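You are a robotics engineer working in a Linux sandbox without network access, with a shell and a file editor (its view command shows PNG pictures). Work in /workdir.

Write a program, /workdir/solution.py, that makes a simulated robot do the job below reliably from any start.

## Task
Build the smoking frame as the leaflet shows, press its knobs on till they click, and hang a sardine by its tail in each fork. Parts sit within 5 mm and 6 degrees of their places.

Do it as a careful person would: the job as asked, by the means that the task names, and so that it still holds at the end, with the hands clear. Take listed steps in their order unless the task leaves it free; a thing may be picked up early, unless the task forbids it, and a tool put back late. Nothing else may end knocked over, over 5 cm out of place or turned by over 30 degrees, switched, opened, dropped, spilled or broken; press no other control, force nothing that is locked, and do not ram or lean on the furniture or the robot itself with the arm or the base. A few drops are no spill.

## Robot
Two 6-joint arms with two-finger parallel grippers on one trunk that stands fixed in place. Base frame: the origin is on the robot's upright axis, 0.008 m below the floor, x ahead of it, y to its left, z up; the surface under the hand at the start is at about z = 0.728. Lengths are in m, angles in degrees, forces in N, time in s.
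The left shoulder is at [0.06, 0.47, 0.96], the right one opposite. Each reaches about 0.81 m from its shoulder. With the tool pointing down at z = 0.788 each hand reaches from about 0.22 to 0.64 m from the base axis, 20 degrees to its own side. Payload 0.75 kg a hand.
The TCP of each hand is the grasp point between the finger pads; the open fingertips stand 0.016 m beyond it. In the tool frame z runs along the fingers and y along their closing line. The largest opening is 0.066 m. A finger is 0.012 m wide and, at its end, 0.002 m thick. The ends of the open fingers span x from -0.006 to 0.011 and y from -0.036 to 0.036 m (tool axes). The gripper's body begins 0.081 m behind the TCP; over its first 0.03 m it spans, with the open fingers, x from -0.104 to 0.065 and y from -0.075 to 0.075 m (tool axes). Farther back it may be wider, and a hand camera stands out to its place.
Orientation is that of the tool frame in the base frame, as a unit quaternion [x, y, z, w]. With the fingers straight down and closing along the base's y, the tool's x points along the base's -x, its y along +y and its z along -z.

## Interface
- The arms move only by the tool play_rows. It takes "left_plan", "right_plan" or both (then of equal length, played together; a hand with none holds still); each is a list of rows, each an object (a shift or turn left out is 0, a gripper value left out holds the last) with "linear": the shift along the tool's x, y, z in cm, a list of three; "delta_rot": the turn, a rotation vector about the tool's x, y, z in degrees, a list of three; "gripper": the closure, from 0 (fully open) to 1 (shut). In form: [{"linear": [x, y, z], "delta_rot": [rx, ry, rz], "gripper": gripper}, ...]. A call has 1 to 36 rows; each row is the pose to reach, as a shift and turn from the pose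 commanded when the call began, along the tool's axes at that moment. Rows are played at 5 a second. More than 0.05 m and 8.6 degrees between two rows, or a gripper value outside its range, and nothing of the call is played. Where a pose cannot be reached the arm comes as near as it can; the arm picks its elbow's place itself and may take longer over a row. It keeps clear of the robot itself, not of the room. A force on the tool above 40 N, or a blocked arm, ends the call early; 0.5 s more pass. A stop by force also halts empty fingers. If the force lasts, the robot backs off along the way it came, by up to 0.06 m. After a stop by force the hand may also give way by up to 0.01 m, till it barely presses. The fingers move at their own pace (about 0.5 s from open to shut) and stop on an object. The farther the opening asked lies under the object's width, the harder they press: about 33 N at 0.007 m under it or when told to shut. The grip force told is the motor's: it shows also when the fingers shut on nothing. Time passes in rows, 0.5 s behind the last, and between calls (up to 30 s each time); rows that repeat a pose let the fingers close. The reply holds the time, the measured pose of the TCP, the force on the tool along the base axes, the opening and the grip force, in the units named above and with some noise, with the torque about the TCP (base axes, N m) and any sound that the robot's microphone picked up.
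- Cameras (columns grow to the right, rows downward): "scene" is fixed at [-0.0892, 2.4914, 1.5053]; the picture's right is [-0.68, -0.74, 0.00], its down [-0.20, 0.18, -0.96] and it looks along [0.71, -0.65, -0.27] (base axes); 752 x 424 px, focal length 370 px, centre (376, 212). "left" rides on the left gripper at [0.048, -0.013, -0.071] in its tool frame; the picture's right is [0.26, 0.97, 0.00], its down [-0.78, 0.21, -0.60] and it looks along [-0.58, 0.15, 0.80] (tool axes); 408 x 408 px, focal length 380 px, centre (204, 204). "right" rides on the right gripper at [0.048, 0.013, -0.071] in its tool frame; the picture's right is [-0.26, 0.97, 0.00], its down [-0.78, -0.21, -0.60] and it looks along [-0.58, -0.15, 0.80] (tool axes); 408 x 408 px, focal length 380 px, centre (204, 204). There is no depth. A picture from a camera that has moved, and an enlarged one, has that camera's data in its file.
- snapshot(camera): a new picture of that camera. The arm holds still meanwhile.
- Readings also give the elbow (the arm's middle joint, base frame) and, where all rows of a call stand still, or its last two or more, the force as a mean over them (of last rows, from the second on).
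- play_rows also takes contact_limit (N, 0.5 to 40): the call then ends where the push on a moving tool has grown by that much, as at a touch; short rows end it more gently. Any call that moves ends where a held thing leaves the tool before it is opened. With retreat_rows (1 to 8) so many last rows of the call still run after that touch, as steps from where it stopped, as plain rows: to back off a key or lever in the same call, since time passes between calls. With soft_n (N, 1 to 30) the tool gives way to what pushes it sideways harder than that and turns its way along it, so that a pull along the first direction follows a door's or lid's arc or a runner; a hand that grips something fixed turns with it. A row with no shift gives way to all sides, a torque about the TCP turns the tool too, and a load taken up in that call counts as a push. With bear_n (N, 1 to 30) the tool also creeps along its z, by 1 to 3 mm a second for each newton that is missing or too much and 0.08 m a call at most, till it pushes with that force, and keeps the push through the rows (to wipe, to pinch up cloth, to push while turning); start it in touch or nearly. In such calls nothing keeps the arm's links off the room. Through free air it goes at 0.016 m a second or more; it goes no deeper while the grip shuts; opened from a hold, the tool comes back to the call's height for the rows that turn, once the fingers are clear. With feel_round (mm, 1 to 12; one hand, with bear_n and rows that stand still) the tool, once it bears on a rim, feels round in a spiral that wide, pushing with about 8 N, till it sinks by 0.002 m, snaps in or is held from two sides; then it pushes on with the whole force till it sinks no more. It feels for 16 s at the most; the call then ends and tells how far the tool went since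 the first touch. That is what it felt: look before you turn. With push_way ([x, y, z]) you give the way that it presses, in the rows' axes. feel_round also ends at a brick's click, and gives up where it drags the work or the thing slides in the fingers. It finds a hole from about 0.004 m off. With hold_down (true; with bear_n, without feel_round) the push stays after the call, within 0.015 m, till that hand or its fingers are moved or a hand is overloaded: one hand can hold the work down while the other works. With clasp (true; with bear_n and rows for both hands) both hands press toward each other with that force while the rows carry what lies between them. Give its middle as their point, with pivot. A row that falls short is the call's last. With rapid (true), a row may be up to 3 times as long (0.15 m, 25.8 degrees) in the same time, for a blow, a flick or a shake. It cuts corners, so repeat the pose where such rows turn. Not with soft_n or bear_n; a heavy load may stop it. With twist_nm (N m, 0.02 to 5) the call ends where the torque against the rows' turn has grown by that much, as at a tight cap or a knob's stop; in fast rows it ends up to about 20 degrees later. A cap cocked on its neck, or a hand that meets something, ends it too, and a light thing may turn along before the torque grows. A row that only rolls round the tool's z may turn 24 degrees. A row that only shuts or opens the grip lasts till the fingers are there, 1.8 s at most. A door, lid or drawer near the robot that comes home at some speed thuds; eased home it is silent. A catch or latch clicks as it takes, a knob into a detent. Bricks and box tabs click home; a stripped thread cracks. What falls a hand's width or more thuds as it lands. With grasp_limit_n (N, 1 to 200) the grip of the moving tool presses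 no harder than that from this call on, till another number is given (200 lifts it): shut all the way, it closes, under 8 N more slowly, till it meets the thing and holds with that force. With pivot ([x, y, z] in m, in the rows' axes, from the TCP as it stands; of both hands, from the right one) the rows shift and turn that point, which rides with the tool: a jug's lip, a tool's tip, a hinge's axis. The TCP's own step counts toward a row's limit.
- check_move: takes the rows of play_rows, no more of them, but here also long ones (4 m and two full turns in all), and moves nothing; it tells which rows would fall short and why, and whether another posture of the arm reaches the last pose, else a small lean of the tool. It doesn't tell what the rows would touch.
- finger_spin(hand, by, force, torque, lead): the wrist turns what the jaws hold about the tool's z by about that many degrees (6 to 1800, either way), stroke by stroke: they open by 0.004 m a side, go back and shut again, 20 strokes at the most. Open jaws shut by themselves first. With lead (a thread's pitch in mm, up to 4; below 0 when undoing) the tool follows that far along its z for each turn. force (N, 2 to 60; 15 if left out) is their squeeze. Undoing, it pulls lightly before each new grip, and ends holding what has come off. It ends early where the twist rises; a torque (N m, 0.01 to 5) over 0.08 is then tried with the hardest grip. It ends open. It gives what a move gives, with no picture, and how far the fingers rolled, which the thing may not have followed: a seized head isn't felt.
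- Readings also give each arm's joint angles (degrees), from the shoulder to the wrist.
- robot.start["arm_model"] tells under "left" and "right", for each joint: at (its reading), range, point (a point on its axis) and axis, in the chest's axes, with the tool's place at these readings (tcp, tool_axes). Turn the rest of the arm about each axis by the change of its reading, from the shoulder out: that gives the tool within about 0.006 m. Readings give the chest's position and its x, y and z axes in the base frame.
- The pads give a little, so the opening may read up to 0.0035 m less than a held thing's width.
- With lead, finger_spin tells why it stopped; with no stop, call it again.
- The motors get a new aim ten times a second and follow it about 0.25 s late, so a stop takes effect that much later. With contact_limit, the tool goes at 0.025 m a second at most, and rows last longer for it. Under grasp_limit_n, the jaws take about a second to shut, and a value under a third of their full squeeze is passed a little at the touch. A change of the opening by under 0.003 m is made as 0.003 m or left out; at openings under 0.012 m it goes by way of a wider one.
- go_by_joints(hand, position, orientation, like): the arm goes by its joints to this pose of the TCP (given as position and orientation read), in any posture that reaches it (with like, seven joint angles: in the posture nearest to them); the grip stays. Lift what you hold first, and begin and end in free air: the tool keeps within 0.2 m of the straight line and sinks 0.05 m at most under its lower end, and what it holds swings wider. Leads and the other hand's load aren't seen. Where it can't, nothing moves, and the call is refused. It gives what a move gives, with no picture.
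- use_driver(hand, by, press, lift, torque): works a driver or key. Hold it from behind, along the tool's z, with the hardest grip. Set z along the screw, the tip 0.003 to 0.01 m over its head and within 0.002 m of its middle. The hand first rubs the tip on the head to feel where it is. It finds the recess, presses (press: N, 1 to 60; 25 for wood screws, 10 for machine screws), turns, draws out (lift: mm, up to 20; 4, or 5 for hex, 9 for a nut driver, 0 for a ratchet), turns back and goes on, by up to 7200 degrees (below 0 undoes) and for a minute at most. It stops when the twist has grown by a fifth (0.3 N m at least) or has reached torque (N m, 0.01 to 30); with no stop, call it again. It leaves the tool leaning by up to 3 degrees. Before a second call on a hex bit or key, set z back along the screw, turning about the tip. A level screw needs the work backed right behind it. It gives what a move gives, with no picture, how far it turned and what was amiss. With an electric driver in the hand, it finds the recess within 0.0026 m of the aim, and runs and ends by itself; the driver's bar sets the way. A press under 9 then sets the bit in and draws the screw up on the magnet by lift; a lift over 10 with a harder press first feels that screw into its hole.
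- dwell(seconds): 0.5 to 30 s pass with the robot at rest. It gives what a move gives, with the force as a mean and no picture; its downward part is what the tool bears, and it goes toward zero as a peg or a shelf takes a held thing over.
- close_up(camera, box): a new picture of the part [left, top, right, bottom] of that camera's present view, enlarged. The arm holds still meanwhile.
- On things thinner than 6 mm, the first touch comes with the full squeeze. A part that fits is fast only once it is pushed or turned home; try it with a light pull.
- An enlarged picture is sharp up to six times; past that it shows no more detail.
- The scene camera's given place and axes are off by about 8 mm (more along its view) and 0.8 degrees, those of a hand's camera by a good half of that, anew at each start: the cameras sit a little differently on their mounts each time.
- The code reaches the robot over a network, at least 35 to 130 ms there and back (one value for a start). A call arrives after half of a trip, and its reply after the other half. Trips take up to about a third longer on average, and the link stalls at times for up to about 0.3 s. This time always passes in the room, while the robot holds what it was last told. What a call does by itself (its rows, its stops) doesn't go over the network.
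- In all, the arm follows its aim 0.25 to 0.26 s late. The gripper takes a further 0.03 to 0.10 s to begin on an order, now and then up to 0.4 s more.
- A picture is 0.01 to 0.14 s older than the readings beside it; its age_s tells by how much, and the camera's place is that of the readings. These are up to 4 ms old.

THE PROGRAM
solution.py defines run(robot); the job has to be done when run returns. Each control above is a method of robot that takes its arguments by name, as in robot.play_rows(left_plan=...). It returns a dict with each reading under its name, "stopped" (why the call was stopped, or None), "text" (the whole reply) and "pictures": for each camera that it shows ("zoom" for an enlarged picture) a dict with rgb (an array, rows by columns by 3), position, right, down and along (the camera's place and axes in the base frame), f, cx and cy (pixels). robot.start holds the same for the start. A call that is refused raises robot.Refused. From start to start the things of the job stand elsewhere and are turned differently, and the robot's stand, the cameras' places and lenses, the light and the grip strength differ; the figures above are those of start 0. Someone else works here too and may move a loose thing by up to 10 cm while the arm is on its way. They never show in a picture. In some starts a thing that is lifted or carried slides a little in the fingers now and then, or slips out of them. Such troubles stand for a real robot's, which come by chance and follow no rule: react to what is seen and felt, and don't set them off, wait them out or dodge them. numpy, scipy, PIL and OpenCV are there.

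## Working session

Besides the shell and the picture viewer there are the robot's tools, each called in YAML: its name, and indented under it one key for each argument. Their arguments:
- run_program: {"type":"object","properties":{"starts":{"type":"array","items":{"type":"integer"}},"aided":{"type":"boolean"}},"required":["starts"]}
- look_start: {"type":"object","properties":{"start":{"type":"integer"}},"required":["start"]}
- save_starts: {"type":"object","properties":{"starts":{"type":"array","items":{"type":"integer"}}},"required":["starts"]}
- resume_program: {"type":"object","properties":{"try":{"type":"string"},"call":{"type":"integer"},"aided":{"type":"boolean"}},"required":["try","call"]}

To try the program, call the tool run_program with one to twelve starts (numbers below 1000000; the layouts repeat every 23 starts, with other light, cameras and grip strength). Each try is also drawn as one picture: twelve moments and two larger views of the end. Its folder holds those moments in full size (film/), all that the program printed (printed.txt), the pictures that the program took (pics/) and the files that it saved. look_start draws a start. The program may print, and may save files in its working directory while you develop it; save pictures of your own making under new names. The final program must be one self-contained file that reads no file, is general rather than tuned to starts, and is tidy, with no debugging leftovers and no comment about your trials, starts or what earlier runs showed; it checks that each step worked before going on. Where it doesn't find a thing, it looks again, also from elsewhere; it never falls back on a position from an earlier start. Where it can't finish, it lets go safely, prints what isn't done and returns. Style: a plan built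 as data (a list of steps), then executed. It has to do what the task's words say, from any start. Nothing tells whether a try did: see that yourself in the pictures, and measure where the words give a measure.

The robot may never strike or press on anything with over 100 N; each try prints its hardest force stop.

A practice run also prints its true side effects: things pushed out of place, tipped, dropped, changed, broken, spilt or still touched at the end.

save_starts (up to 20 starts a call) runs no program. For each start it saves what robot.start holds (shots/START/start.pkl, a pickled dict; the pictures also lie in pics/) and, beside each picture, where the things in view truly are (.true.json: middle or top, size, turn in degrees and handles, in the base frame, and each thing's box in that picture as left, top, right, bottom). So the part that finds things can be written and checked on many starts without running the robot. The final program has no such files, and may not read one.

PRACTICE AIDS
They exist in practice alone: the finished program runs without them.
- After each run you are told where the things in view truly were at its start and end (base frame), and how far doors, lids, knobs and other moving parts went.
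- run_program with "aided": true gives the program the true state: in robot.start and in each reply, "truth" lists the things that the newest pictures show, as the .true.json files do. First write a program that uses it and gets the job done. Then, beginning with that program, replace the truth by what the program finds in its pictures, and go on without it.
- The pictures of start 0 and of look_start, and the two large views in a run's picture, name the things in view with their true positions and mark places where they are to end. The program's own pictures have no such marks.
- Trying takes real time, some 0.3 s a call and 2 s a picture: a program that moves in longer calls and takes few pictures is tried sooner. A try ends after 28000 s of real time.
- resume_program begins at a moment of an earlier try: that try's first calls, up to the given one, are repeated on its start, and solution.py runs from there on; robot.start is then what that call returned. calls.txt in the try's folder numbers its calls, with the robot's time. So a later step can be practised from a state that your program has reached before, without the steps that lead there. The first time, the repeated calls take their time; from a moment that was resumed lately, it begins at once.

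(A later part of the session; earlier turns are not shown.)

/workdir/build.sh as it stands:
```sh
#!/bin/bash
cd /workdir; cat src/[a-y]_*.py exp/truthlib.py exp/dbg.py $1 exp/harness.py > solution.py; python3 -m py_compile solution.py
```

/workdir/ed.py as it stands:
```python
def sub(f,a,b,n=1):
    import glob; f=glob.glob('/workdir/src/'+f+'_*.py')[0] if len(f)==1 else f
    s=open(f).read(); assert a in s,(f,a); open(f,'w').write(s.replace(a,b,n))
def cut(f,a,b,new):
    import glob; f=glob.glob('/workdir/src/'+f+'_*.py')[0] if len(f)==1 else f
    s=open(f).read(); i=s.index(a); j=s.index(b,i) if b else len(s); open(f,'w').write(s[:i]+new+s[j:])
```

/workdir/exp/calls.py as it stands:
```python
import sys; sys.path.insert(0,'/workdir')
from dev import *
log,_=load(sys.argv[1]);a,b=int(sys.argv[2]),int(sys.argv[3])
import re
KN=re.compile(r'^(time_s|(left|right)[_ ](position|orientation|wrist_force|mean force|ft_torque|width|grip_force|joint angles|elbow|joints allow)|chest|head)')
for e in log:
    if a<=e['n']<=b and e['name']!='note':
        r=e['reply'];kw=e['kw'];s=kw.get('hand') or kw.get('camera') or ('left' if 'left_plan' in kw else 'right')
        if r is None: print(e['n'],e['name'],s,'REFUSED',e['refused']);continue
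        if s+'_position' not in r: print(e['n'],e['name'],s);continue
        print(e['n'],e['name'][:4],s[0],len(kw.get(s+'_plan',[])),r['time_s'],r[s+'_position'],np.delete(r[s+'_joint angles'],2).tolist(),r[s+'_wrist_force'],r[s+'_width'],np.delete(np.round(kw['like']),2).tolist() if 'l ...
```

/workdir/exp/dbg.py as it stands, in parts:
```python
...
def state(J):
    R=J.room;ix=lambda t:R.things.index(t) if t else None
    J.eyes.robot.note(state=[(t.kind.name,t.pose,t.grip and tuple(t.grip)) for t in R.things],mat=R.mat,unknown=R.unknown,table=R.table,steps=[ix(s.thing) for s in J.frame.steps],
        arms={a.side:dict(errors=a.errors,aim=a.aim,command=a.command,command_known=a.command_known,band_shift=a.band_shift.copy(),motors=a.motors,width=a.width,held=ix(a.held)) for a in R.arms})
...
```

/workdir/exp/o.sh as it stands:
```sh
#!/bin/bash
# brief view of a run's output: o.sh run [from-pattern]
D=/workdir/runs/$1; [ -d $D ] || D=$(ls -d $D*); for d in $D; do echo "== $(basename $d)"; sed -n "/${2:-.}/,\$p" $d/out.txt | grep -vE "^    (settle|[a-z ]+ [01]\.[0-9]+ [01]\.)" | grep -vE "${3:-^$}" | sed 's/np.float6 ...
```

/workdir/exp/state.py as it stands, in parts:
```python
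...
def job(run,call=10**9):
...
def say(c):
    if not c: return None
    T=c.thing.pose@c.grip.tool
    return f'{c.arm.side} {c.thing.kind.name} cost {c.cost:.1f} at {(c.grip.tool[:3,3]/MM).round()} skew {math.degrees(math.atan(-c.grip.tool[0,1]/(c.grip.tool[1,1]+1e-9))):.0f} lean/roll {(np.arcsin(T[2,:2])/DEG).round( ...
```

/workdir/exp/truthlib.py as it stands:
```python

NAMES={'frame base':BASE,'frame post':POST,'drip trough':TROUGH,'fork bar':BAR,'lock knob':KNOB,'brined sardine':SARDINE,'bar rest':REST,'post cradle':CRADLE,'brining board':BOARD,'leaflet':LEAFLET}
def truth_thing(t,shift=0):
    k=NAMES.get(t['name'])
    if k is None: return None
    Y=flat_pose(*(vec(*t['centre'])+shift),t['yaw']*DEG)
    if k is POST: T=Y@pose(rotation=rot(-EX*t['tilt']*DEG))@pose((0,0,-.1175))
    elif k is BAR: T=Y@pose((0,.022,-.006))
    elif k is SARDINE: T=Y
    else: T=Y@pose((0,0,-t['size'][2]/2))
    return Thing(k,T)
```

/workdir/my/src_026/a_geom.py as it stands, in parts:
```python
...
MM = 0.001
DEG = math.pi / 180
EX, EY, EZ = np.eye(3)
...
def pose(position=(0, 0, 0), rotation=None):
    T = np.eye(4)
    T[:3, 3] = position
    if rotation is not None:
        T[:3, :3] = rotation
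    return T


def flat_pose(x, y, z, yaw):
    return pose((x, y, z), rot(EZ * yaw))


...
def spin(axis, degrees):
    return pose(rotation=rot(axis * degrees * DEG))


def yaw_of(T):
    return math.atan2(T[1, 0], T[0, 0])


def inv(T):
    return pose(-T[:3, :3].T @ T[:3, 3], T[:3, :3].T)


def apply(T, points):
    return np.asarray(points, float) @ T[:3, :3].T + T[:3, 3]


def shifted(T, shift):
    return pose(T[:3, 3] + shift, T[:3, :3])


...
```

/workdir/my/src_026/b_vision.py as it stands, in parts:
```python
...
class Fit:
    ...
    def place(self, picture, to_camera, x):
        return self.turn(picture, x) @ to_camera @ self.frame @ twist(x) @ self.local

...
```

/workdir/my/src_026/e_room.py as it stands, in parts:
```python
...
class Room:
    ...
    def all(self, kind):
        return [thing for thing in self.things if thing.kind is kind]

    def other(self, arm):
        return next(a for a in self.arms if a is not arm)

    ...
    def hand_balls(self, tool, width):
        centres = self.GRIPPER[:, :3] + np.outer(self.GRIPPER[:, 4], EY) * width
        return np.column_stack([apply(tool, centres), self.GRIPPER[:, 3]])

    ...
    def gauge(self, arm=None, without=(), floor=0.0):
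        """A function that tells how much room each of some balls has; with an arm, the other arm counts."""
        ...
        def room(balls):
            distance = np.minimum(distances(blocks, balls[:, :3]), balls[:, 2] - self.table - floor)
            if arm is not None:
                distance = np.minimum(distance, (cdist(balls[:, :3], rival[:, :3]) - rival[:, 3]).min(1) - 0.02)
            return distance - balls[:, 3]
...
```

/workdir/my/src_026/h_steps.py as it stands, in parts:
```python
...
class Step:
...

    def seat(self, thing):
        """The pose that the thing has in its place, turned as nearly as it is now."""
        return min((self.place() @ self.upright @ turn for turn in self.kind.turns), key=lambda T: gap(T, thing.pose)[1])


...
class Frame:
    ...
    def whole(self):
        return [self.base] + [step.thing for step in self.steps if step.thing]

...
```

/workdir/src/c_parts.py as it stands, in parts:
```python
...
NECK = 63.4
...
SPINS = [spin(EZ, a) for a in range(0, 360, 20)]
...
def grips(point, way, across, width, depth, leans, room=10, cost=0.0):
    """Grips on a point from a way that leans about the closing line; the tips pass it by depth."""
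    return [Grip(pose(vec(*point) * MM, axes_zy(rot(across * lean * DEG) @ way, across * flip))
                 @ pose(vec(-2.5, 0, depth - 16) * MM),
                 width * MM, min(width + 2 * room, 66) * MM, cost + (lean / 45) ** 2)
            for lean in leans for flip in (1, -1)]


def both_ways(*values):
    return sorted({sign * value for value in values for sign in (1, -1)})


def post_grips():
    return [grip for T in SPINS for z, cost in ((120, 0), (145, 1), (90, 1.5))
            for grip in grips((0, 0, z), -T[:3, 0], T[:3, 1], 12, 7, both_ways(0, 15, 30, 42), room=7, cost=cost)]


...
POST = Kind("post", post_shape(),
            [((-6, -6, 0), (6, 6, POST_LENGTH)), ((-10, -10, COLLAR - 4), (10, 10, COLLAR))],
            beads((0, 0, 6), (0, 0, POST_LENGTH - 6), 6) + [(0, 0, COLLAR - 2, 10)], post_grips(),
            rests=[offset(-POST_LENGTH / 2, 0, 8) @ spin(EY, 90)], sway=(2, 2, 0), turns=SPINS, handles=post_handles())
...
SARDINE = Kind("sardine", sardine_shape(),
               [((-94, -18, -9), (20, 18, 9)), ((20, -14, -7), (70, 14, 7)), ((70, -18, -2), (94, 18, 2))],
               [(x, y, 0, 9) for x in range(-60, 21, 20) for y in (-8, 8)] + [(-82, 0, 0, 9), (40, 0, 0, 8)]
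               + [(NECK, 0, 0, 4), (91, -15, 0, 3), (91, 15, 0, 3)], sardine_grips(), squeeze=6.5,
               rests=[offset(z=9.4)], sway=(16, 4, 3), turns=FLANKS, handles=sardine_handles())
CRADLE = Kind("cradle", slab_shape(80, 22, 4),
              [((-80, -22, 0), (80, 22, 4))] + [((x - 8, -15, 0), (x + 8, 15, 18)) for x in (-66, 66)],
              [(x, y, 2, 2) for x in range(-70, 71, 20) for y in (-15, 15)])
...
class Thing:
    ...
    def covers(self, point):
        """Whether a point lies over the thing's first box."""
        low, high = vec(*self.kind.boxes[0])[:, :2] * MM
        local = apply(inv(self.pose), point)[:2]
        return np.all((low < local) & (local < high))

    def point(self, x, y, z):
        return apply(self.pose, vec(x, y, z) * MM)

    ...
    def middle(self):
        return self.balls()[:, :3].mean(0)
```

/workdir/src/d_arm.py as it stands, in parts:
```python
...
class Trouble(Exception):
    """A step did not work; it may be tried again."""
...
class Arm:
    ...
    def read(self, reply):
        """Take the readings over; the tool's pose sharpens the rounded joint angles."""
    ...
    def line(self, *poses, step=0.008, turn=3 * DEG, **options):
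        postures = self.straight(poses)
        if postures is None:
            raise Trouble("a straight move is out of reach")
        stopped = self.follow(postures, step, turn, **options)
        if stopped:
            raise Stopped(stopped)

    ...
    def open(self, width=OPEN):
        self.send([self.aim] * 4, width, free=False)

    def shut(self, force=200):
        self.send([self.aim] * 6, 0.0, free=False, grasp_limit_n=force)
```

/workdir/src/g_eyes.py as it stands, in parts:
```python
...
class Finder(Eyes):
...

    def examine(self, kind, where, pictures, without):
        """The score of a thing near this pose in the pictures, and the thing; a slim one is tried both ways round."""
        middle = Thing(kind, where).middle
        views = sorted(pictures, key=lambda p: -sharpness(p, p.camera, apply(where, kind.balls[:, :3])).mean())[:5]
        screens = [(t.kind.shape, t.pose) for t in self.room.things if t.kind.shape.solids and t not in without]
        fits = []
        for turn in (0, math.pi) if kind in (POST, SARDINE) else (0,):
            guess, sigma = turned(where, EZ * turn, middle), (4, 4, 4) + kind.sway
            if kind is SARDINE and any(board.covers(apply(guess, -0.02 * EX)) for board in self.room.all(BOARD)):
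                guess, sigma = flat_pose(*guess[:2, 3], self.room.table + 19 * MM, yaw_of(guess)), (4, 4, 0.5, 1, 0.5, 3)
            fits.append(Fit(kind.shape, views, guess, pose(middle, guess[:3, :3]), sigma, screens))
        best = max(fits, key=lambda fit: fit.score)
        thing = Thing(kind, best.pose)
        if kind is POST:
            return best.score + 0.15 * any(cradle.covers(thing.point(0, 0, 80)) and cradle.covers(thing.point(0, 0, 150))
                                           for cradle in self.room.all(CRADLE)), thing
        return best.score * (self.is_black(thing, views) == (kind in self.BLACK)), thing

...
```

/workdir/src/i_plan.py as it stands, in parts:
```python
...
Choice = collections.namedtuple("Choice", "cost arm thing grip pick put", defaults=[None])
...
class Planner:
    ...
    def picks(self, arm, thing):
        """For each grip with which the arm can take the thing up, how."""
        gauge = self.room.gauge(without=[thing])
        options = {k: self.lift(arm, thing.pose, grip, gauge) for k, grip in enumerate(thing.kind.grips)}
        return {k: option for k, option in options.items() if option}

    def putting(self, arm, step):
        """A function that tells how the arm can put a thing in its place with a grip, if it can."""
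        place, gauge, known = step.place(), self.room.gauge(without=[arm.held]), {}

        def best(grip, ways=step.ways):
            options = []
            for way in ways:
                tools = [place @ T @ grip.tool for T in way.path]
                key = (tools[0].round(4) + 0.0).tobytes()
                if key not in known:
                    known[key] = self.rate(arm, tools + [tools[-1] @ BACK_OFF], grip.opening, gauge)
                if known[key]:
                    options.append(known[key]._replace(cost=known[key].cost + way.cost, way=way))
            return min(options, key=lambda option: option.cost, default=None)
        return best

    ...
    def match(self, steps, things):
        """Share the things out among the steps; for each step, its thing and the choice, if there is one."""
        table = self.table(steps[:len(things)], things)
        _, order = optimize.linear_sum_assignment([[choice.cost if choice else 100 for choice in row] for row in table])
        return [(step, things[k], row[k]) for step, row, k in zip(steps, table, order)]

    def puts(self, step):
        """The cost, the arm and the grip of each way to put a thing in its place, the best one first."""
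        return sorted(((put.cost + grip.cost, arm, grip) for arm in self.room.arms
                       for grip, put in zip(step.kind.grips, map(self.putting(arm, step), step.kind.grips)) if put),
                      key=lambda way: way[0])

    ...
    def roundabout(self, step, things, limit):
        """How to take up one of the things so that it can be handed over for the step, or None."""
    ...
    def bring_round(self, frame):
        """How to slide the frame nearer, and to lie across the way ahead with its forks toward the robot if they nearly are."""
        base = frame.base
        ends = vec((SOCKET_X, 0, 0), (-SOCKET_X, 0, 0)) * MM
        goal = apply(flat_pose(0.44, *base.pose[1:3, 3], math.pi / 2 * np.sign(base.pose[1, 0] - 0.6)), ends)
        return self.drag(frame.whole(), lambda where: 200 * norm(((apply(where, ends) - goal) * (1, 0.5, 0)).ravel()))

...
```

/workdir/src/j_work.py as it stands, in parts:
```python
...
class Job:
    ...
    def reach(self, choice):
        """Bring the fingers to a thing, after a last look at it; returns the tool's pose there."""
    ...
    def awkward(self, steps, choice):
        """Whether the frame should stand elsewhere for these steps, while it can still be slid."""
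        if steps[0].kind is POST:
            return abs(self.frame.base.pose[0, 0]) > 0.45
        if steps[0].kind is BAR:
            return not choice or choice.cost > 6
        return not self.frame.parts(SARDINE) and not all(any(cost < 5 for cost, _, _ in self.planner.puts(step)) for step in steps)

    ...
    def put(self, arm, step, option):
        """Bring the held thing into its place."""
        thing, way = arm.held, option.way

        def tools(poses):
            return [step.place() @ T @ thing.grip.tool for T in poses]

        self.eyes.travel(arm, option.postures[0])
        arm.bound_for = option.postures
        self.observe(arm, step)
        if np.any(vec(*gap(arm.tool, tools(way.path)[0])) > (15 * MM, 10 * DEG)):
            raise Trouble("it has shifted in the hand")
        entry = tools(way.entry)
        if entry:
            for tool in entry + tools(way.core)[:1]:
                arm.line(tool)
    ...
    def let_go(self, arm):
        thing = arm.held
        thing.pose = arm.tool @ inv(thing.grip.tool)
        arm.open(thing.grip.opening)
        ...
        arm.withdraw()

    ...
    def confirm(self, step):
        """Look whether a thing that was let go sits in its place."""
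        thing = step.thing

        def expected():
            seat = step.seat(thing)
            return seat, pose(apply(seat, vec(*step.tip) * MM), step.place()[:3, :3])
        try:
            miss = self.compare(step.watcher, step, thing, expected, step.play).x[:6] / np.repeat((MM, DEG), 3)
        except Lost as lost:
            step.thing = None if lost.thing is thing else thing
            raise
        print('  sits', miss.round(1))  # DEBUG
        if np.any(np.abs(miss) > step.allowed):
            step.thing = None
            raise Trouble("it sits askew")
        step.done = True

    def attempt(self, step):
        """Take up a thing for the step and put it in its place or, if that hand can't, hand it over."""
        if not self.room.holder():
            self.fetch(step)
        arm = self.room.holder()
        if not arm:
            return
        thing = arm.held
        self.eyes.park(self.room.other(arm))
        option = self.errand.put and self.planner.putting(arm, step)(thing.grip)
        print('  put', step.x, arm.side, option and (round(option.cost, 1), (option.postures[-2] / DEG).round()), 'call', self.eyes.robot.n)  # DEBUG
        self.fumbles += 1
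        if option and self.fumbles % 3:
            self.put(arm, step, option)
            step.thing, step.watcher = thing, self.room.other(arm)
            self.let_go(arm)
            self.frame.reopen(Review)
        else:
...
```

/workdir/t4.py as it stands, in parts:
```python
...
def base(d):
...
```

```bash
cd /workdir && PYTHONPATH=. python3 - <<'E'
from ed import *
sub('c','''    return [grip for T in SPINS for z, cost in ((120, 0), (145, 1), (90, 1.5))
            for grip in grips((0, 0, z), -T[:3, 0], T[:3, 1], 12, 7, both_ways(0, 15, 30, 42), room=7, cost=cost)]
''','''    """About the middle; the shallow ones suit a hand that has to lean across a lying post."""
    return ([grip for T in SPINS for z, cost in ((120, 0), (145, 1), (90, 1.5))
             for grip in grips((0, 0, z), -T[:3, 0], T[:3, 1], 12, 7, both_ways(0, 15, 30, 42), room=7, cost=cost)]
            + [grip for T in SPINS @ spin(EZ, 10)
               for grip in grips((0, 0, 120), -T[:3, 0], T[:3, 1], 12, 4.5, both_ways(0, 30), room=5, cost=3)])
''')
sub('g','''        middle = Thing(kind, where).middle
''','''        middle, table = Thing(kind, where).middle, self.room.table
''')
sub('g','''                guess, sigma = flat_pose(*guess[:2, 3], self.room.table + 19 * MM, yaw_of(guess)), (4, 4, 0.5, 1, 0.5, 3)
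''','''                guess, sigma = flat_pose(*guess[:2, 3], table + 19 * MM, yaw_of(guess)), (4, 4, 0.5, 1, 0.5, 3)
            if kind is POST and self.cradled(guess):
                guess, sigma = shifted(guess, (table + 17.5 * MM - middle[2]) * EZ), (0.5, 4, 4, 2, 0.3, 0)
''')
sub('g','''            return best.score + 0.15 * any(cradle.covers(thing.point(0, 0, 80)) and cradle.covers(thing.point(0, 0, 150))
                                           for cradle in self.room.all(CRADLE)), thing
''','''            return best.score + 0.15 * self.cradled(thing.pose), thing
''')
sub('g','''    def examine(self''','''    def cradled(self, where):
        """Whether a post in this pose lies along a cradle."""
        return any(all(cradle.covers(apply(where, z * MM * EZ)) for z in (80, 150)) for cradle in self.room.all(CRADLE))

    def examine(self''')
E
cat > exp/t56.py <<'E'
exec(open('/workdir/exp/state.py').read())
J=job('027_start11');P=J.planner;R=J.room
post=[t for t in R.all(POST) if t not in J.frame.whole()][0]
m=post.middle;post.pose=flat_pose(m[0],m[1],R.table+.0095,math.atan2(*post.pose[1::-1,2]))@POST.rests[0]
st=[s for s in J.frame.steps if s.kind is POST and not s.thing]
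print(say(P.match(st,[post])[0][2]),[len(P.picks(a,post)) for a in R.arms]);print(say(P.roundabout(st[0],[post],math.inf)))
J=job('027_start10');P=J.planner;R=J.room
for t in R.things: print(t.kind.name,t.pose[:3,3].round(3),round(yaw_of(t.pose)/DEG), t.pose[:3,2].round(2),t in J.frame.whole())
E
python3 exp/t56.py; cat exp/top.py
```

```text
left post cost 6.1 at [-10.  -6. 122.] skew 30 lean/roll [-0. 30.] q [ 19.  25. 141.  19.  43.  99.] [3, 0]
left post cost 5.3 at [-10.  -6. 117.] skew 30 lean/roll [  0. -30.] q [ 20.  25. 140.  20.  44. -80.]
base [ 0.616 -0.216  0.724] -87 [ 0. -0.  1.] True
leaflet [ 0.875 -0.02   0.726] 84 [0. 0. 1.] False
board [0.618 0.13  0.723] -92 [0. 0. 1.] False
board [ 0.675 -0.577  0.724] -74 [0. 0. 1.] False
fork bar [ 0.644 -0.212  0.943] -87 [-0.03 -0.    1.  ] True
trough [ 0.6   -0.13   0.732] 93 [ 0. -0.  1.] True
trough [ 0.608 -0.302  0.732] -87 [0. 0. 1.] True
cradle [0.357 0.117 0.726] -84 [0. 0. 1.] False
cradle [ 0.378 -0.569  0.727] 91 [ 0. -0.  1.] False
sardine [0.737 0.136 0.736] 94 [ 0.04 -0.02  1.  ] False
sardine [ 0.636 -0.357  0.88 ] 172 [-1.   -0.04 -0.01] True
sardine [ 0.624 -0.126  0.88 ] 5 [-1.   -0.04  0.02] True
sardine [ 0.613 -0.241  0.884] -10 [-1.   -0.05  0.  ] True
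sardine [ 0.619 -0.068  0.88 ] -10 [-1.    0.01  0.01] True
sardine [0.562 0.175 0.745] 89 [-0.01  0.01  1.  ] False
post [ 0.658 -0.402  0.733] 13 [-0.02 -0.01  1.  ] True
post [ 0.637 -0.022  0.734] -27 [-0.02 -0.    1.  ] True
knob [ 0.654 -0.403  0.952] 153 [-0.01 -0.    1.  ] True
knob [ 0.634 -0.022  0.953] -67 [-0.01 -0.    1.  ] True
bar rest [ 0.414 -0.211  0.726] -89 [0. 0. 1.] False
exec(open('/workdir/exp/t31.py').read().split("def one")[0])
def top(things,title,S=330,k=260):
    im=np.full((S-60,S+130,3),255,np.uint8);px=lambda p:(int((S+130)/2-p[1]*k),int(S-60-(p[0])*k))
    for y in(.47,-.47):
        cv2.circle(im,px((.06,y)),4,(0,0,0),-1);cv2.circle(im,px((.06,y)),int(.66*k),(200,200,200),1)
    cv2.line(im,px((.18,-1)),px((.18,1)),(0,0,0))
    for t in things:
        for lo,hi in t.kind.boxes:
            P=apply(t.pose,np.array(list(itertools.product(*zip(lo,hi))))*MM)
            c={BASE:(0,0,255),SARDINE:(255,0,0),TROUGH:(0,150,0),BAR:(200,0,200),LEAFLET:(0,180,180)}.get(t.kind,(80,80,80))
            cv2.polylines(im,[cv2.convexHull(np.array([px(p) for p in P]))],True,c,1)
    cv2.putText(im,title,(3,14),0,.5,(0,0,0),1);return im
if __name__=='__main__':
    ims=[top([Thing(KN[n],BS[s]@T) for n,T in LAY[s%23]],f'{s} L{s%23}') for s in map(int,sys.argv[1:])]
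    while len(ims)%3: ims.append(ims[0]*0+255)
    cv2.imwrite('my/b.png',np.vstack([np.hstack(ims[i:i+3]) for i in range(0,len(ims),3)]))
```

```bash
cd /workdir && cat > exp/t56.py <<'E'
exec(open('/workdir/exp/state.py').read())
J=job('027_start10');P=J.planner;R=J.room
f=[t for t in R.all(SARDINE) if t not in J.frame.whole()]
st=[s for s in J.frame.steps if s.kind is SARDINE and not s.thing]
print([s.x for s in st],[len(P.picks(a,f[1])) for a in R.arms])
print([say(c) for _,_,c in P.match(st,f)]);
for s in st:
    print([(round(c,1),a.side) for c,a,g in P.puts(s)][:5],say(P.roundabout(s,f,math.inf)))
E
python3 exp/t56.py; exp/o.sh 027_start10 | grep -v " fit\| lag\|hover\|end off" | tail -50 | cut -c1-150
```

```text
[-29, 87] [31, 0]
[None, None]
[] None
[] None
 haul [-0.4 -1.5 -1.6] [-0.45 -5.54 3.32 0.78 -0.39 -0.13] [ 9. -1.6 -2.6] 0.007
 haul [ 0.5 0.8 -1.3] [-0.43 -4.4 2.08 0.74 -0.29 -0.14] [ 7.7 -2.2 -3.1] 0.007
 haul [0.4 0.7 0.9] [-0.29 -4.68 1.73 0.33 -0.28 -0.07] [ 7.6 -0.9 -3.2] 0.0068
 haul [-0.9 -1. 0.2] [-0.36 -5.29 2.47 0.16 -0.32 -0.05] [ 6.6 -1.9 -3. ] 0.0068
 haul [1.1 0. 0.5] [-0.23 -5.06 1.45 -0.44 -0.35 0.04] [ 7.6 -2.2 -4.4] 0.0065
 slid [ 0.7165 -0.5147 0.7395] -142.44737054087645
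the sardine at +87 try 6 call 850
 sweep 5 861
 shut 32.5
 put -145 right ((8.0), ([ 46., 59., 40., -48., 57., -106.])) call 871
 sits [-0.2 -1.1 -0.2 -2.5 -0.1 -3.6]
the sardine at -29 try 1 call 900
 slide left sardine 17.2 [54. 6. 15.] [-24.7926 33. ] [ 19. 64. 53. -131. -25. 61.] call 900
 shut 7.0
 haul [ 2.6 -1.4 11.2] [-0.04 -3.27 -0.01 0.29 -0.06 -0.06] [10.5 -3.6 -5.5] 0.0067
 haul [1. 1.1 3.8] [-0.1 -5.14 1.09 0.19 0.02 -0.07] [ 9.6 -2.8 -5. ] 0.0063
 haul [ 0.4 0.1 -0.9] [-0.14 -4.43 0.55 0.34 0.01 -0.05] [ 6.2 -0.9 -4. ] 0.0063
 slid [0.6859 0.1262 0.743 ] 88.95699615405664
the sardine at -29 try 2 call 918
 sweep 6 935
the sardine at -29: no hand can bring it
the sardine at -29 try 3 call 935
the sardine at -29: no hand can bring it
the sardine at -29 try 4 call 935
the sardine at -29: no hand can bring it
the sardine at -29 try 5 call 935
the sardine at -29: no hand can bring it
the sardine at -29 try 6 call 935
the sardine at -29: no hand can bring it
the sardine at -29 try 7 call 935
the sardine at -29: no hand can bring it
the sardine at -29 try 8 call 935
the sardine at -29: no hand can bring it
the sardine at -29 try 9 call 935
the sardine at -29: no hand can bring it
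the sardine at -29 try 10 call 935
the sardine at -29: no hand can bring it
the sardine at -29 try 11 call 935
the sardine at -29: no hand can bring it
the sardine at -29 try 12 call 935
the sardine at -29: no hand can bring it
the sardine at -29 try 13 call 935
the sardine at -29: no hand can bring it
the sardine at -29 try 14 call 935
the sardine at -29: no hand can bring it
Giving up: the sardine at -29 keeps failing
END 936 cpu 294
Not done: the sardine at -29
Not done: the sardine at +87
Not done: the last look at the sardines
```

```bash
cd /workdir && cat > exp/t56.py <<'E'
exec(open('/workdir/exp/state.py').read())
J=job('027_start10');P=J.planner;R=J.room
f=[t for t in R.all(SARDINE) if t not in J.frame.whole()]
st=[s for s in J.frame.steps if s.kind is SARDINE and not s.thing]
for s in J.frame.steps:
    if s.kind is SARDINE and s.thing: print(s.x,(apply(inv(s.place()),s.thing.point(NECK,0,0))/MM).round(1),(apply(inv(s.place()),s.thing.point(-20,0,0))/MM).round(1))
arm=R.arms[1];print(arm.side,arm.held)
g=R.gauge()
for s in st:
    best=[]
    for grip in SARDINE.grips:
        for w in s.ways:
            if w.entry: continue
            T=[s.place()@T@grip.tool for T in w.path]
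            if T[0][0,2]<.5: continue
            b=np.vstack([R.hand_balls(t,grip.opening) for t in T]);sw=g(b)/b[:,3];best.append((round(sw.min(),2),divmod(int(sw.argmin()),len(R.GRIPPER)),T[0][:3,2].round(2).tolist()))
    print(s.x,sorted(best)[-3:])
for s in J.frame.steps:
    if s.kind is SARDINE and s.thing: s.thing.pose=s.seat(s.thing)
for s in st:
    print([(round(c,1),a.side) for c,a,g in P.puts(s)][:5])
E
python3 exp/t56.py | sed 's/np.float64//g'; exp/o.sh 027_start10 | grep  "sits\| put" | tail -50 | cut -c1-150
```

```text
145 [-0.3 -1.   0.1] [  0.1  -2.8 -83.3]
29 [ -1.7 -17.1   4.8] [ -1.5 -20.  -78.6]
-87 [ 0.2  0.8 -0.4] [  0.5  -3.1 -83.7]
-145 [-0.2 -1.1 -0.2] [ -0.2  -4.7 -83.5]
right None
-29 [((0.06), (4, 7), [0.92, -0.15, 0.37]), ((0.06), (4, 25), [0.87, -0.13, -0.47]), ((0.06), (4, 25), [0.87, -0.13, -0.47])]
87 [((0.11), (4, 7), [0.92, 0.24, -0.31]), ((0.11), (4, 25), [0.9, 0.24, 0.37]), ((0.11), (4, 25), [0.9, 0.24, 0.37])]
[((0.3), 'right'), ((0.3), 'right'), ((0.3), 'right'), ((0.3), 'right'), ((0.6), 'right')]
[((0.2), 'right'), ((0.2), 'right'), ((0.2), 'right'), ((0.2), 'right'), ((0.5), 'right')]
 put -190.0 left ((2.4), ([ 45., 62., 54., 60., -20., -53.])) call 137
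 sits [-0.1 0. 1.9 -0. 0.1 0. ]
 put 190.0 right ((0.1), ([ 3., 38., 107., -15., -41., 9.])) call 185
 sits [ 0.1 0.1 1.1 -0. -0. 0. ]
 put -86.0 right ((3.4), ([ 30., 60., 49., 10., 53., -70.])) call 239
 sits [-0.6 -0.9 0.4 -0. 0.2 0. ]
 put 86.0 right ((1.5), ([ 17., 60., 48., 0., 71., -76.])) call 300
 sits [-0.1 -1.6 0.7 -0.2 -0.1 -0.1]
 put 0 right ((0.2), ([ 26., 28., 78., -26., 37., 40.])) call 344
 sits [-0.5 -0.1 0.3 0.8 -0. -0. ]
 put 190.0 right ((0.2), ([ 4., 30., 65., 6., 55., -10.])) call 388
 sits [-0. -0.3 -1.2 -0.1 0.1 -0. ]
 put -190.0 right None call 428
 put -190.0 right ((1.0), ([ 46., 49., 53., -72., 33., -99.])) call 447
 sits [-0.2 0.2 -1.2 -0.2 0.1 -0. ]
 put 145 right ((0.3), ([ 15., 52., 106., 12., -79., -4.])) call 510
 sits [-0.3 -1. 0.1 -1.2 -0.3 -0.9]
 put -145 left None call 559
 put 29 right ((0.3), ([ 30., 54., 96., 28., -75., -13.])) call 572
 sits [ -1.7 -17.1 4.8 -2. -0.1 -0.1]
 put -87 right ((0.5), ([ 43., 56., 81., 47., -60., -30.])) call 644
 sits [ 0.2 0.8 -0.4 -2.7 -0.2 -0.9]
 put -145 right ((8.0), ([ 46., 59., 40., -48., 57., -106.])) call 871
 sits [-0.2 -1.1 -0.2 -2.5 -0.1 -3.6]
```

```bash
cd /workdir && exp/o.sh 027_start10 | sed -n '/put 29 right/,/sits/p' | cut -c1-150; sed -n '/^class Arm/,$p' src/d_arm.py
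```

```text
 put 29 right ((0.3), ([ 30., 54., 96., 28., -75., -13.])) call 572
 fit 582 anchor [ 0.5 0.4 -0.4 0. -0.1 0. ] 0.75
 fit 582 sardine [ 1.3 -0.5 1. -2.1 1.5 0.7] 0.73
 hover off 2.4 3.0
 lag 0.1 [0.2 0.7 1.5] [-3.4 -2. 3.1]
 lag 0.3 [0.3 0. 1. ] [-3.2 -1.8 2.7]
 lag 0.1 [ 0.1 -0.2 1. ] [-3.4 -1.6 2.2]
 lag -0.3 [-0.2 -0. 1. ] [-4.3 -2.1 1.6]
 fit 593 anchor [-0.2 -0.4 -0.6 0.2 -0. -0.2] 0.76
 fit 593 sardine [ 0.4 1.4 -0.6 0.8 0.3 0.6] 0.77
 end off 1.5 [1.9017 0.8409]
 fit 602 anchor [ 0.9 -1.2 -1. 1.9 0. 0.1] 0.69
 fit 602 sardine [ -1.7 -17.1 4.8 -2. -0.1 -0.1] 0.71
 sits [ -1.7 -17.1 4.8 -2. -0.1 -0.1]
class Arm:
    """Poses and postures here are true ones; only the rows sent are in the motors' terms."""

    OPEN = 0.066
    STIFFNESS = vec(43, 265, 227, 78, 37, 10)   # of each joint, N m a radian
    # The arm's unknown errors, each with the size to be expected of it.
    DOUBT = np.r_[
        [4 * MM] * 3, [0.5 * DEG] * 3,        # 0: the camera's shift and turn on its mount
        vec(2, 1.5, 1.5, 4, 3, 4) * DEG,      # 6: the joints' offsets
        vec(0.05, 0.05, 0.2, 0.2) * DEG,      # 12: how the four loaded joints give under a torque
        [4 * MM] * 3, [0.4 * DEG] * 2,        # 16: the shoulder's shift and lean
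        [1 * MM] * 3]                         # 21: the links' lengths and sideways offset

    def __init__(self, robot, side):
        start = robot.start
        model = start["arm_model"][side]
        self.robot, self.side = robot, side
        self.kin = self.nominal = Kinematics(model, vec(*start["chest position"]))
        self.motors = np.array(model["at"])[Kinematics.JOINTS] * DEG
        self.stated_mount = inv(self.nominal.forward(self.motors)) @ self.stated_camera(start["pictures"][side])
        self.errors = np.zeros(len(self.DOUBT))
        self.read(start)
        self.band_shift = np.zeros((2, 6))
        self.aim = self.motors + self.band(self.motors).mean(0)
        self.command = self.nominal.forward(self.aim)
        self.command_known = False
        self.held, self.bound_for, self.way_out = None, [], []
        self.sounds = collections.Counter()
        self.lens = self.develop(start["pictures"][side])

    @staticmethod
    def stated_camera(data):
        u, _, v = np.linalg.svd(np.column_stack([data["right"], data["down"], data["along"]]))
        return pose(data["position"], u @ v)

    def call(self, control, **arguments):
        """Use one of the robot's controls, and take note of what was heard meanwhile."""
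        reply = getattr(self.robot, control)(**arguments)
        self.sounds.update(re.findall("[a-z]+", " ".join(re.findall("heard: (.*)", reply["text"]))))
        return reply

    def read(self, reply):
        """Take the readings over; the tool's pose sharpens the rounded joint angles."""
        q = np.array(reply[self.side + "_joint angles"])[Kinematics.JOINTS] * DEG
        T, J = self.nominal.forward(q), self.nominal.jacobian(q)
        turn = rotvec(Rotation.from_quat(reply[self.side + "_orientation"]).as_matrix() @ T[:3, :3].T)
        miss = np.r_[reply[self.side + "_position"] - T[:3, 3], turn, np.zeros(6)]
        weight = 1 / np.r_[[0.12 * MM] * 3, [0.07 * DEG] * 3, [0.03 * DEG] * 6]
        self.motors = q + np.linalg.lstsq(np.vstack([J, np.eye(6)]) * weight[:, None], miss * weight, rcond=None)[0]
        self.width = reply[self.side + "_width"]
        self.force = vec(*reply[self.side + "_wrist_force"])

    def weight(self, q):
        """The torque of the arm's own weight about each joint."""
        T, points, axes = self.nominal.chain(q)
        torque = np.zeros(6)
        for mass, centre, joints in ((0.8, (points[1] + points[2]) / 2, 2), (0.75, (points[2] + points[3]) / 2, 3),
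                                     (0.8, apply(T, (-0.01, 0, -0.11)), 6)):
            lever = centre - points[:joints]
            torque[:joints] += 9.81 * mass * (lever[:, 0] * axes[:joints, 1] - lever[:, 1] * axes[:joints, 0])
        return torque

    def band(self, q):
        """How far each joint's aim has to be from it to move it down and up, against weight and friction."""
        torque = self.weight(q)
        sag = torque * vec(0, 0.16, 0.17, 0.7, 0.38, 0)
        friction = np.abs(torque) * 0.07 + vec(0.29, 0.21, 0.22, 0.1, 0.08, 0.27)
        return np.array([-sag - friction, -sag + friction]) * DEG + self.band_shift

    def feel_band(self, before, aims):
        """Shift the bands by how far the joints fell short of where these aims should have dragged them."""
        low, high = self.band(self.motors)
        expected = before
        for aim in aims:
            expected = np.clip(expected, aim - high, aim - low)
        short = np.clip(expected - self.motors, -0.6 * DEG, 0.6 * DEG)
        upward = aims[-1] - self.motors > (low + high) / 2
        self.band_shift += short * np.where([~upward, upward], 0.3, 0.2)
        middle = self.band_shift.mean(0)
        self.band_shift = middle + np.clip(self.band_shift - middle, -0.1 * (high - low), 0.1 * (high - low))

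    def misreading(self, motors, errors):
        return errors[6:12] + np.r_[0, errors[12:16], 0] * self.weight(motors)

    def steady(self, q):
        """Whether the arm's weight takes up the play of its shoulder."""
        return self.weight(q)[1] > 2.0

    def body(self, errors):
        return self.nominal.altered(errors[16:19], errors[19:21], errors[21:24])

    def learn(self, errors):
        self.errors, self.kin = errors, self.body(errors)

    def mount(self, errors=None):
        errors = self.errors if errors is None else errors
        return pose(self.stated_mount[:3, 3] + errors[:3], rot(errors[3:6]) @ self.stated_mount[:3, :3])

    def camera(self, motors, errors):
        return self.body(errors).forward(motors + self.misreading(motors, errors)) @ self.mount(errors)

    @property
    def q(self):
        return self.motors + self.misreading(self.motors, self.errors)

    @property
    def tool(self):
        return self.kin.forward(self.q)

    # -- pictures

    def finger_place(self, side, width, errors=None):
        return inv(self.mount(errors)) @ pose((0, side * width / 2, 0))

    def develop(self, data):
        """The picture, whose stated place also tells the joint angles more finely than the readings."""
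        picture = Picture(data, None)
        finer = self.nominal.nearest(self.stated_camera(data) @ inv(self.stated_mount), self.motors, -4 * DEG)
        if finer is not None and np.abs(finer - self.motors).max() < 3 * DEG:
            self.motors = finer
        picture.arm, picture.motors, picture.width = self, self.motors, self.width
        return self.register(picture)

    def register(self, picture):
        """Give a picture its camera's pose and the fingers' places by the present calibration."""
        picture.camera, picture.opening = self.camera(picture.motors, self.errors), None
        picture.screens = [(FINGERS[side], self.finger_place(side, picture.width), 1.2 * MM) for side in FINGERS]
        return picture

    def snapshot(self):
        return self.develop(self.call("snapshot", camera=self.side)["pictures"][self.side])

    def close_up(self, points, border=6):
        """An enlarged picture of the part of the view in which the points show."""
        pixels = self.lens.pixels(apply(inv(self.tool @ self.mount()), points))
        low, high = pixels.min(0) - border, pixels.max(0) + border
        full = self.lens.size.min()
        side = max((high - low).max(), full / 6)
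        if side > 0.8 * full:
            return self.snapshot()
        corner = np.clip((low + high - side) / 2, 0, self.lens.size - side).astype(int)
        box = corner.tolist() + (corner + int(side)).tolist()
        return self.develop(self.call("close_up", camera=self.side, box=box)["pictures"]["zoom"])

    # -- moves

    def send(self, aims, grip=None, free=True, **options):
        """Play the motors' aims as rows, in free air or not; returns why they were stopped, if they were."""
        before, forward = self.motors, self.nominal.forward
        aims = [aim for a, b in zip([self.aim] + aims, aims)
                for aim in np.linspace(a, b, 2 + int(max(vec(*gap(forward(a), forward(b))) / (0.047, 8.2 * DEG))))[1:]]
        for first in range(0, len(aims), 36):
            part = aims[first:first + 36]
            rows = []
            for aim in part:
                step = inv(self.command) @ forward(aim)
                rows.append({"linear": (step[:3, 3] * 100).tolist(), "delta_rot": (rotvec(step) / DEG).tolist()})
                if grip is not None:
                    rows[-1]["gripper"] = float(np.clip(1 - grip / self.OPEN, 0, 1))
            try:
                reply = self.call("play_rows", **{self.side + "_plan": rows}, **options)
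            except self.robot.Refused as refusal:
                raise Trouble(f"a move was refused: {refusal}") from refusal
            self.read(reply)
            stopped = reply["stopped"] or ("out of reach" if "out of reach" in reply["text"] else None)
            self.track([self.aim] + part, stopped)
            if stopped:
                return stopped
        if free:
            self.feel_band(before, aims)
        return None

    def track(self, aims, stopped):
        """Keep count of the commanded pose, from which the next rows are measured."""
        measured = self.nominal.forward(self.motors)
        self.aim = aims[-1]
        if stopped and "row's line" in stopped:
            line = [a + t * (b - a) for a, b in zip(aims, aims[1:]) for t in np.linspace(0, 1, 8)]
            self.aim = min(line, key=lambda aim: gap(self.nominal.forward(aim), measured)[0])
        elif stopped:
            self.aim = self.motors
        self.command = self.nominal.forward(self.aim)
        self.command_known = self.command_known and self.aim is aims[-1]

    def by_joints(self, aim):
        """In free air, command an aim absolutely; this also gets through the straight wrist."""
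        T = self.nominal.forward(aim)
        try:
            reply = self.call("go_by_joints", hand=self.side, position=T[:3, 3].tolist(), like=np.insert(aim / DEG, 2, 0).tolist(),
                              orientation=Rotation.from_matrix(T[:3, :3]).as_quat().tolist())
        except self.robot.Refused:
            return self.send(list(np.linspace(self.aim, aim, 8)[1:]))
        self.read(reply)
        self.command_known = True
        self.track([self.aim, aim], reply["stopped"])
        return reply["stopped"]

    def go(self, postures, grip=None):
        """Go through postures in free air."""
        pace = (0.025, 5 * DEG) if self.held else ()
        for bent, run in itertools.groupby(filled([self.q] + postures), lambda q: abs(q[4]) > 12 * DEG):
            run = list(run)
            for leg in [run] if bent else np.array_split(run, 1 + len(run) // 20):
                stopped = self.follow(leg, *pace, grip=grip) if bent else self.by_joints(self.aim_for(leg[-1]))
                if stopped:
                    raise Stopped(stopped)
        if np.abs(self.q - postures[-1]).max() > 8 * DEG:
            raise Stopped("the arm came to another posture")
        if not self.command_known:
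            self.by_joints(self.aim)

    def aim_for(self, q, lead=0):
        """The aim that brings the arm to a posture, with each joint moving down (-1), up (1) or neither."""
        motors = q - self.misreading(q - self.misreading(q, self.errors), self.errors)
        low, high = self.band(motors)
        return motors + low + (high - low) * (1 + lead) / 2

    def lead(self):
        low, high = self.band(self.motors)
        return np.clip(2 * (self.aim - self.motors - low) / (high - low) - 1, -1, 1)

    def follow(self, postures, step=0.035, turn=7 * DEG, grip=None, **options):
        """Go through the postures, easing in and out, with sag and friction allowed for."""
        dense = filled([self.q] + list(postures))
        poses = [self.kin.forward(q) for q in dense]
        rows = np.cumsum([0] + [max(vec(*gap(a, b)) / (step, turn)) + 1e-9 for a, b in zip(poses, poses[1:])])
        count = math.ceil(rows[-1]) + 2
        pace = np.minimum(1, np.minimum(np.arange(count) + 1, count - np.arange(count)) / 3)
        marks = np.r_[0, np.cumsum(pace)] / pace.sum() * rows[-1]
        path = np.column_stack([np.interp(marks, rows, dense[:, j]) for j in range(6)])
        lead, aims = self.lead(), []
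        for before, q in zip(path, path[1:]):
            lead = np.clip(lead + np.clip((q - before) / (0.06 * DEG), -1.2, 1.2), -1, 1)
            aims.append(self.aim_for(q, lead))
        return self.send(aims + aims[-1:] * 2, grip, **options)

    def straight(self, poses, like=None):
        """The postures along straight lines through the poses, or None where they jump or end."""
        q = self.q if like is None else like
        postures = []
        for A, B in zip([self.kin.forward(q)] + list(poses), poses):
            count = math.ceil(max(vec(*gap(A, B)) / (0.008, 3 * DEG)) + 1e-6)
            for k in range(count):
                following = self.kin.nearest(between(A, B, (k + 1) / count), q, -DEG)
                if following is None or np.abs(following - q).max() > 25 * DEG:
                    return None
                q = following
                postures.append(q)
        return postures

    def line(self, *poses, step=0.008, turn=3 * DEG, **options):
        postures = self.straight(poses)
        if postures is None:
            raise Trouble("a straight move is out of reach")
        stopped = self.follow(postures, step, turn, **options)
        if stopped:
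            raise Stopped(stopped)

    def deviation(self, goal, point):
        """How far a point of the tool and the tool's turn are from a goal, and how the joints change that."""
        tool, J = self.tool, self.kin.jacobian(self.q)
        J[:3] += np.cross(J[3:].T, tool[:3, :3] @ point).T
        return np.r_[apply(goal, point) - apply(tool, point), rotvec(goal[:3, :3] @ tool[:3, :3].T)], J

    def settle(self, goal, slack=(1, 1, 2), twist_slack=(1, 1, 1), point=(0, 0, 0), frame=np.eye(3), tries=7):
        """Nudge single joints till the tool's point is at its goal within slack (mm, degrees)."""
        scale = 1 / np.r_[vec(*slack) * MM, vec(*twist_slack) * DEG]
        to_frame = np.kron(np.eye(2), frame.T) * scale[:, None]
        scatter = vec(0.06, 0.1, 0.14, 0.15, 0.17, 0.14) * DEG
        for attempt in range(tries + 1):
            miss, J = (to_frame @ part for part in self.deviation(goal, point))
            if np.abs(miss).max() <= 1 or attempt == tries:
                break
            choices = []
            for used in map(np.array, list(itertools.product((0, 1), repeat=6))[1:]):
                move = np.linalg.solve((J * used).T @ (J * used) + np.eye(6) / (4 * DEG) ** 2, (J * used).T @ miss)
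                choices.append((np.sum((J @ move - miss) ** 2) + np.sum((J * scatter * used) ** 2), move))
            move = min(choices, key=lambda choice: choice[0])[1]
            move = move / max(1, np.abs(move).max() / (2 * DEG))
            lead = np.where(np.abs(move) > 0.02 * DEG, np.sign(move), np.clip(self.lead(), -0.4, 0.4))
            stopped = self.send([self.aim_for(self.q + move, lead)] * 3)
            if stopped:
                raise Stopped(stopped)
        return np.abs(miss).max()

    def press(self, goal, point, most):
        """Push down with a point of the tool, harder and harder but without straying from the goal.

        Returns the force at which something clicked, or None.
        """
        aims, clicked = [self.aim], None
        self.hear("snap", "click")
        for force in range(3, most + 1, 3):
            miss, J = self.deviation(goal, point)
            print('   press', force, (miss / np.repeat((MM, DEG), 3)).round(1), self.force)  # DEBUG
            if norm(miss[:2]) > 7 * MM or miss[2] > 12 * MM or norm(self.force) > 35:
                break
            correction = np.linalg.lstsq(J, miss * (1.2, 1.2, 0, 0.7, 0.7, 0.7), rcond=0.01)[0]
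            aims.append(aims[-1] + correction - 3 * J[2] / self.STIFFNESS)
            if self.send([(aims[-2] + aims[-1]) / 2] + aims[-1:] * 2, free=False):
                return None
            if self.hear("snap", "click"):
                clicked = force
                break
        self.send(aims[::-1], free=False)
        return clicked

    def hear(self, *sounds):
        """Whether one of these sounds was heard since it was last asked for."""
        return sum(self.sounds.pop(sound, 0) for sound in sounds) > 0

    def haul(self, poses):
        """Draw something along these poses, pulling as much harder as it drags, and ease off at the end."""
        strain = np.zeros(6)
        for T in poses + poses[-1:]:
            q = self.kin.nearest(T, self.q, -DEG)
            if q is None or self.send(list(np.linspace(self.aim, self.aim_for(q) + strain, 6)[[1, 2, 3, 4, 5, 5]]), free=False):
                break
            strain += vec(1.5, 0.8, 0.8, 0.5, 0.5, 0.5) * (q - self.q)
            strain /= max(1, norm(strain * self.STIFFNESS) / 8, np.abs(strain).max() / (6 * DEG))
            print('   haul', ((T - self.tool)[:3, 3] / MM).round(1), (strain * self.STIFFNESS).round(2), self.force, self.width)  # DEBUG
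        self.send(list(np.linspace(self.aim, self.aim_for(self.q), 10)[1:]), free=False)

    def withdraw(self):
        """Go back into free air by the way that was noted for it."""
        way, self.way_out = self.way_out, []
        if way:
            self.command_known = False
            self.line(*way, free=False)

    def holds(self):
        return 0.5 * self.held.grip.width < self.width < self.held.grip.width + 3 * MM

    def check_hold(self):
        if not self.holds():
            raise Trouble(f"the {self.held.kind.name} is not in the {self.side} hand")

    def open(self, width=OPEN):
        self.send([self.aim] * 4, width, free=False)

    def shut(self, force=200):
        self.send([self.aim] * 6, 0.0, free=False, grasp_limit_n=force)
```

```bash
cd /workdir && python3 exp/calls.py 027_start10 588 600 | cut -c1-220
```

```text
588 play l 13 1288.9 [0.583, 0.1407, 1.0453] [13.8, 48.1, 59.0, 98.0, 81.4, 21.4] [-4.8, 0.2, 1.2] 0.0659  
589 close_up left
590 close_up left
591 play l 17 1293.1 [0.4422, -0.1294, 1.0946] [58.0, 40.3, 41.7, -3.2, 37.1, 123.6] [2.4, -4.9, -1.2] 0.0659  
592 close_up left
593 close_up left
594 play r 7 1297.1 [0.6261, -0.2575, 0.8618] [30.1, 55.5, 94.9, 31.1, -76.6, -14.4] [-3.1, -1.7, 2.2] 0.0338  
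595 play r 4 1298.7 [0.6261, -0.2565, 0.8626] [30.1, 55.5, 94.9, 30.8, -76.7, -14.4] [-3.4, -1.0, 3.6] 0.0488  
596 play r 12 1301.7 [0.5683, -0.2586, 0.8506] [34.4, 53.8, 106.2, 34.3, -86.2, -11.0] [4.0, 1.8, -4.1] 0.0488  
597 play l 11 1305.2 [0.2171, -0.1476, 1.1266] [87.5, 31.1, 52.6, -50.9, 57.0, 156.9] [0.7, -10.4, 2.5] 0.0659  
598 close_up left
599 close_up left
600 play l 26 1311.3 [0.6042, 0.1763, 1.0545] [14.5, 29.7, 88.0, 113.7, 53.9, 82.2] [6.8, -2.3, -1.3] 0.0659  
```

```bash
cd /workdir && for r in runs/02[457]_*; do echo -n "$(basename $r): "; awk '/^the sardine/{s=1} /last look/{s=0;l=1} s&&!l&&/sits/{gsub(/\[/,"");printf "%s ", $3}' $r/out.txt; echo; done
```

```text
024_start1: 1.7 12.2 2. 3.6 4.3 5.3 
024_start13: 1.9 -7.9 -0.7 3.2 3.7 
024_start18: 
024_start49: 2.1 0.5 4. 2.9 7.4 
024_start5: 
024_start7: 1.3 -1.6 2.4 5.1 5.3 7.9 
024_start9: -16.3 -8.8 
025_start15: 
025_start18: 
025_start22: 
025_start49: 1. 3.2 1.9 0.5 0.1 -0.2 
027_start0: 3.4 0.4 0.3 -1. 0.4 
027_start10: -1. -17.1 0.8 -1.1 
027_start11: 
027_start15: 0.7 1.3 1. -0.4 0.6 
027_start16: 3.2 3.1 1.2 0.5 -0.2 
027_start17: -0.1 1. 0.3 -0.8 0.2 
027_start20: 3.6 3.1 -0.7 -2.8 0.7 3.2 
027_start3: -0.2 -1.7 0. -0.2 -2.8 
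```

```bash
cd /workdir && ls; ls runs/027_start20 runs/027_start20/film; grep -rn "sardine" runs/027_start20/*.txt -l; ls start0 start0/pics
```

```text
__pycache__
build.sh
dev.py
ed.py
exp
mont.py
my
off.py
pics
runs
shots
solution.py
src
start0
t1.py
t10.py
t11.py
t12.py
t2.py
t3.py
t4.py
t5.py
t6.py
t7.py
t8.py
t9.py
tab.py
runs/027_start20:
calls.txt
film
film.png
imgs.pkl
log.pkl
out.txt
pics
printed.txt
solution.py

runs/027_start20/film:
00_0s.png
01_65s.png
02_120s.png
03_193s.png
04_373s.png
05_578s.png
06_803s.png
07_1098s.png
08_1360s.png
09_1683s.png
10_1969s.png
11_2338s.png
runs/027_start20/out.txt
start0:
pics

start0/pics:
000_left.json
000_left.png
000_right.json
000_right.png
000_scene.json
000_scene.png
```

View /workdir/start0/pics/000_scene.png

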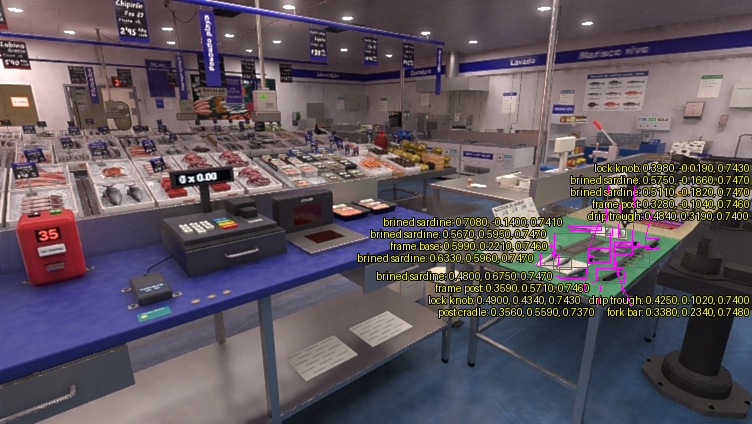

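```bash
cd /workdir && PYTHONPATH=. python3 - <<'E'
from ed import *
sub('i','self.room.gauge(without=[arm.held]), {}','self.room.gauge(without=[arm.held, step.thing]), {}')
sub('i','''        """How to slide the frame nearer, and to lie across the way ahead with its forks toward the robot if they nearly are."""
''','''        """How to slide the frame to lie across the way ahead: near if its forks face the robot, else with room to reach through it."""
''')
sub('i','''        goal = apply(flat_pose(0.44, *base.pose[1:3, 3], math.pi / 2 * np.sign(base.pose[1, 0] - 0.6)), ends)
''','''        x, yaw = (0.545, 90) if base.pose[1, 0] > 0.6 else (0.44, -90)
        goal = apply(flat_pose(x, *base.pose[1:3, 3], yaw * DEG), ends)
''')
sub('j','any(cost < 5 for cost','any(cost < 6.5 for cost')
sub('j','''            raise Trouble("it sits askew")
        step.done = True
''','''            raise Trouble("it sits askew")
        if step.kind is SARDINE and miss[1] < -5:
            if step.tries < 3 and self.hang_deeper(step):
                return
            thing.pose = step.seat(thing)
        step.done = True

    def hang_deeper(self, step):
        """Grip a sardine that hangs far out on its fork again and carry it inward; False if the hand can't."""
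        arm, sardine = self.room.other(step.watcher), step.thing
        option = self.planner.putting(arm, step)(sardine.grip)
        if option:
            tool = self.reach(Choice(0, arm, sardine, sardine.grip, option._replace(postures=option.postures[::-1])))
            arm.held = sardine
            with contextlib.suppress(Trouble):
                arm.shut(SARDINE.squeeze)
                arm.line(shifted(tool, 2 * MM * EZ), *step.tools(option.way.close, sardine), step=0.003, free=False)
            self.let_go(arm)
        return bool(option)
''')
sub('j','''        thing, way = arm.held, option.way

        def tools(poses):
            return [step.place() @ T @ thing.grip.tool for T in poses]

''','''        thing, way = arm.held, option.way
        tools = functools.partial(step.tools, thing=thing)
''')
sub('h','''    def seat(self, thing):''','''    def tools(self, poses, thing):
        """The tool's poses that bring the held thing to these ones, which are measured from its place."""
        return [self.place() @ T @ thing.grip.tool for T in poses]

    def seat(self, thing):''')
E
./build.sh exp/none.py
```

```text
(no output)
```

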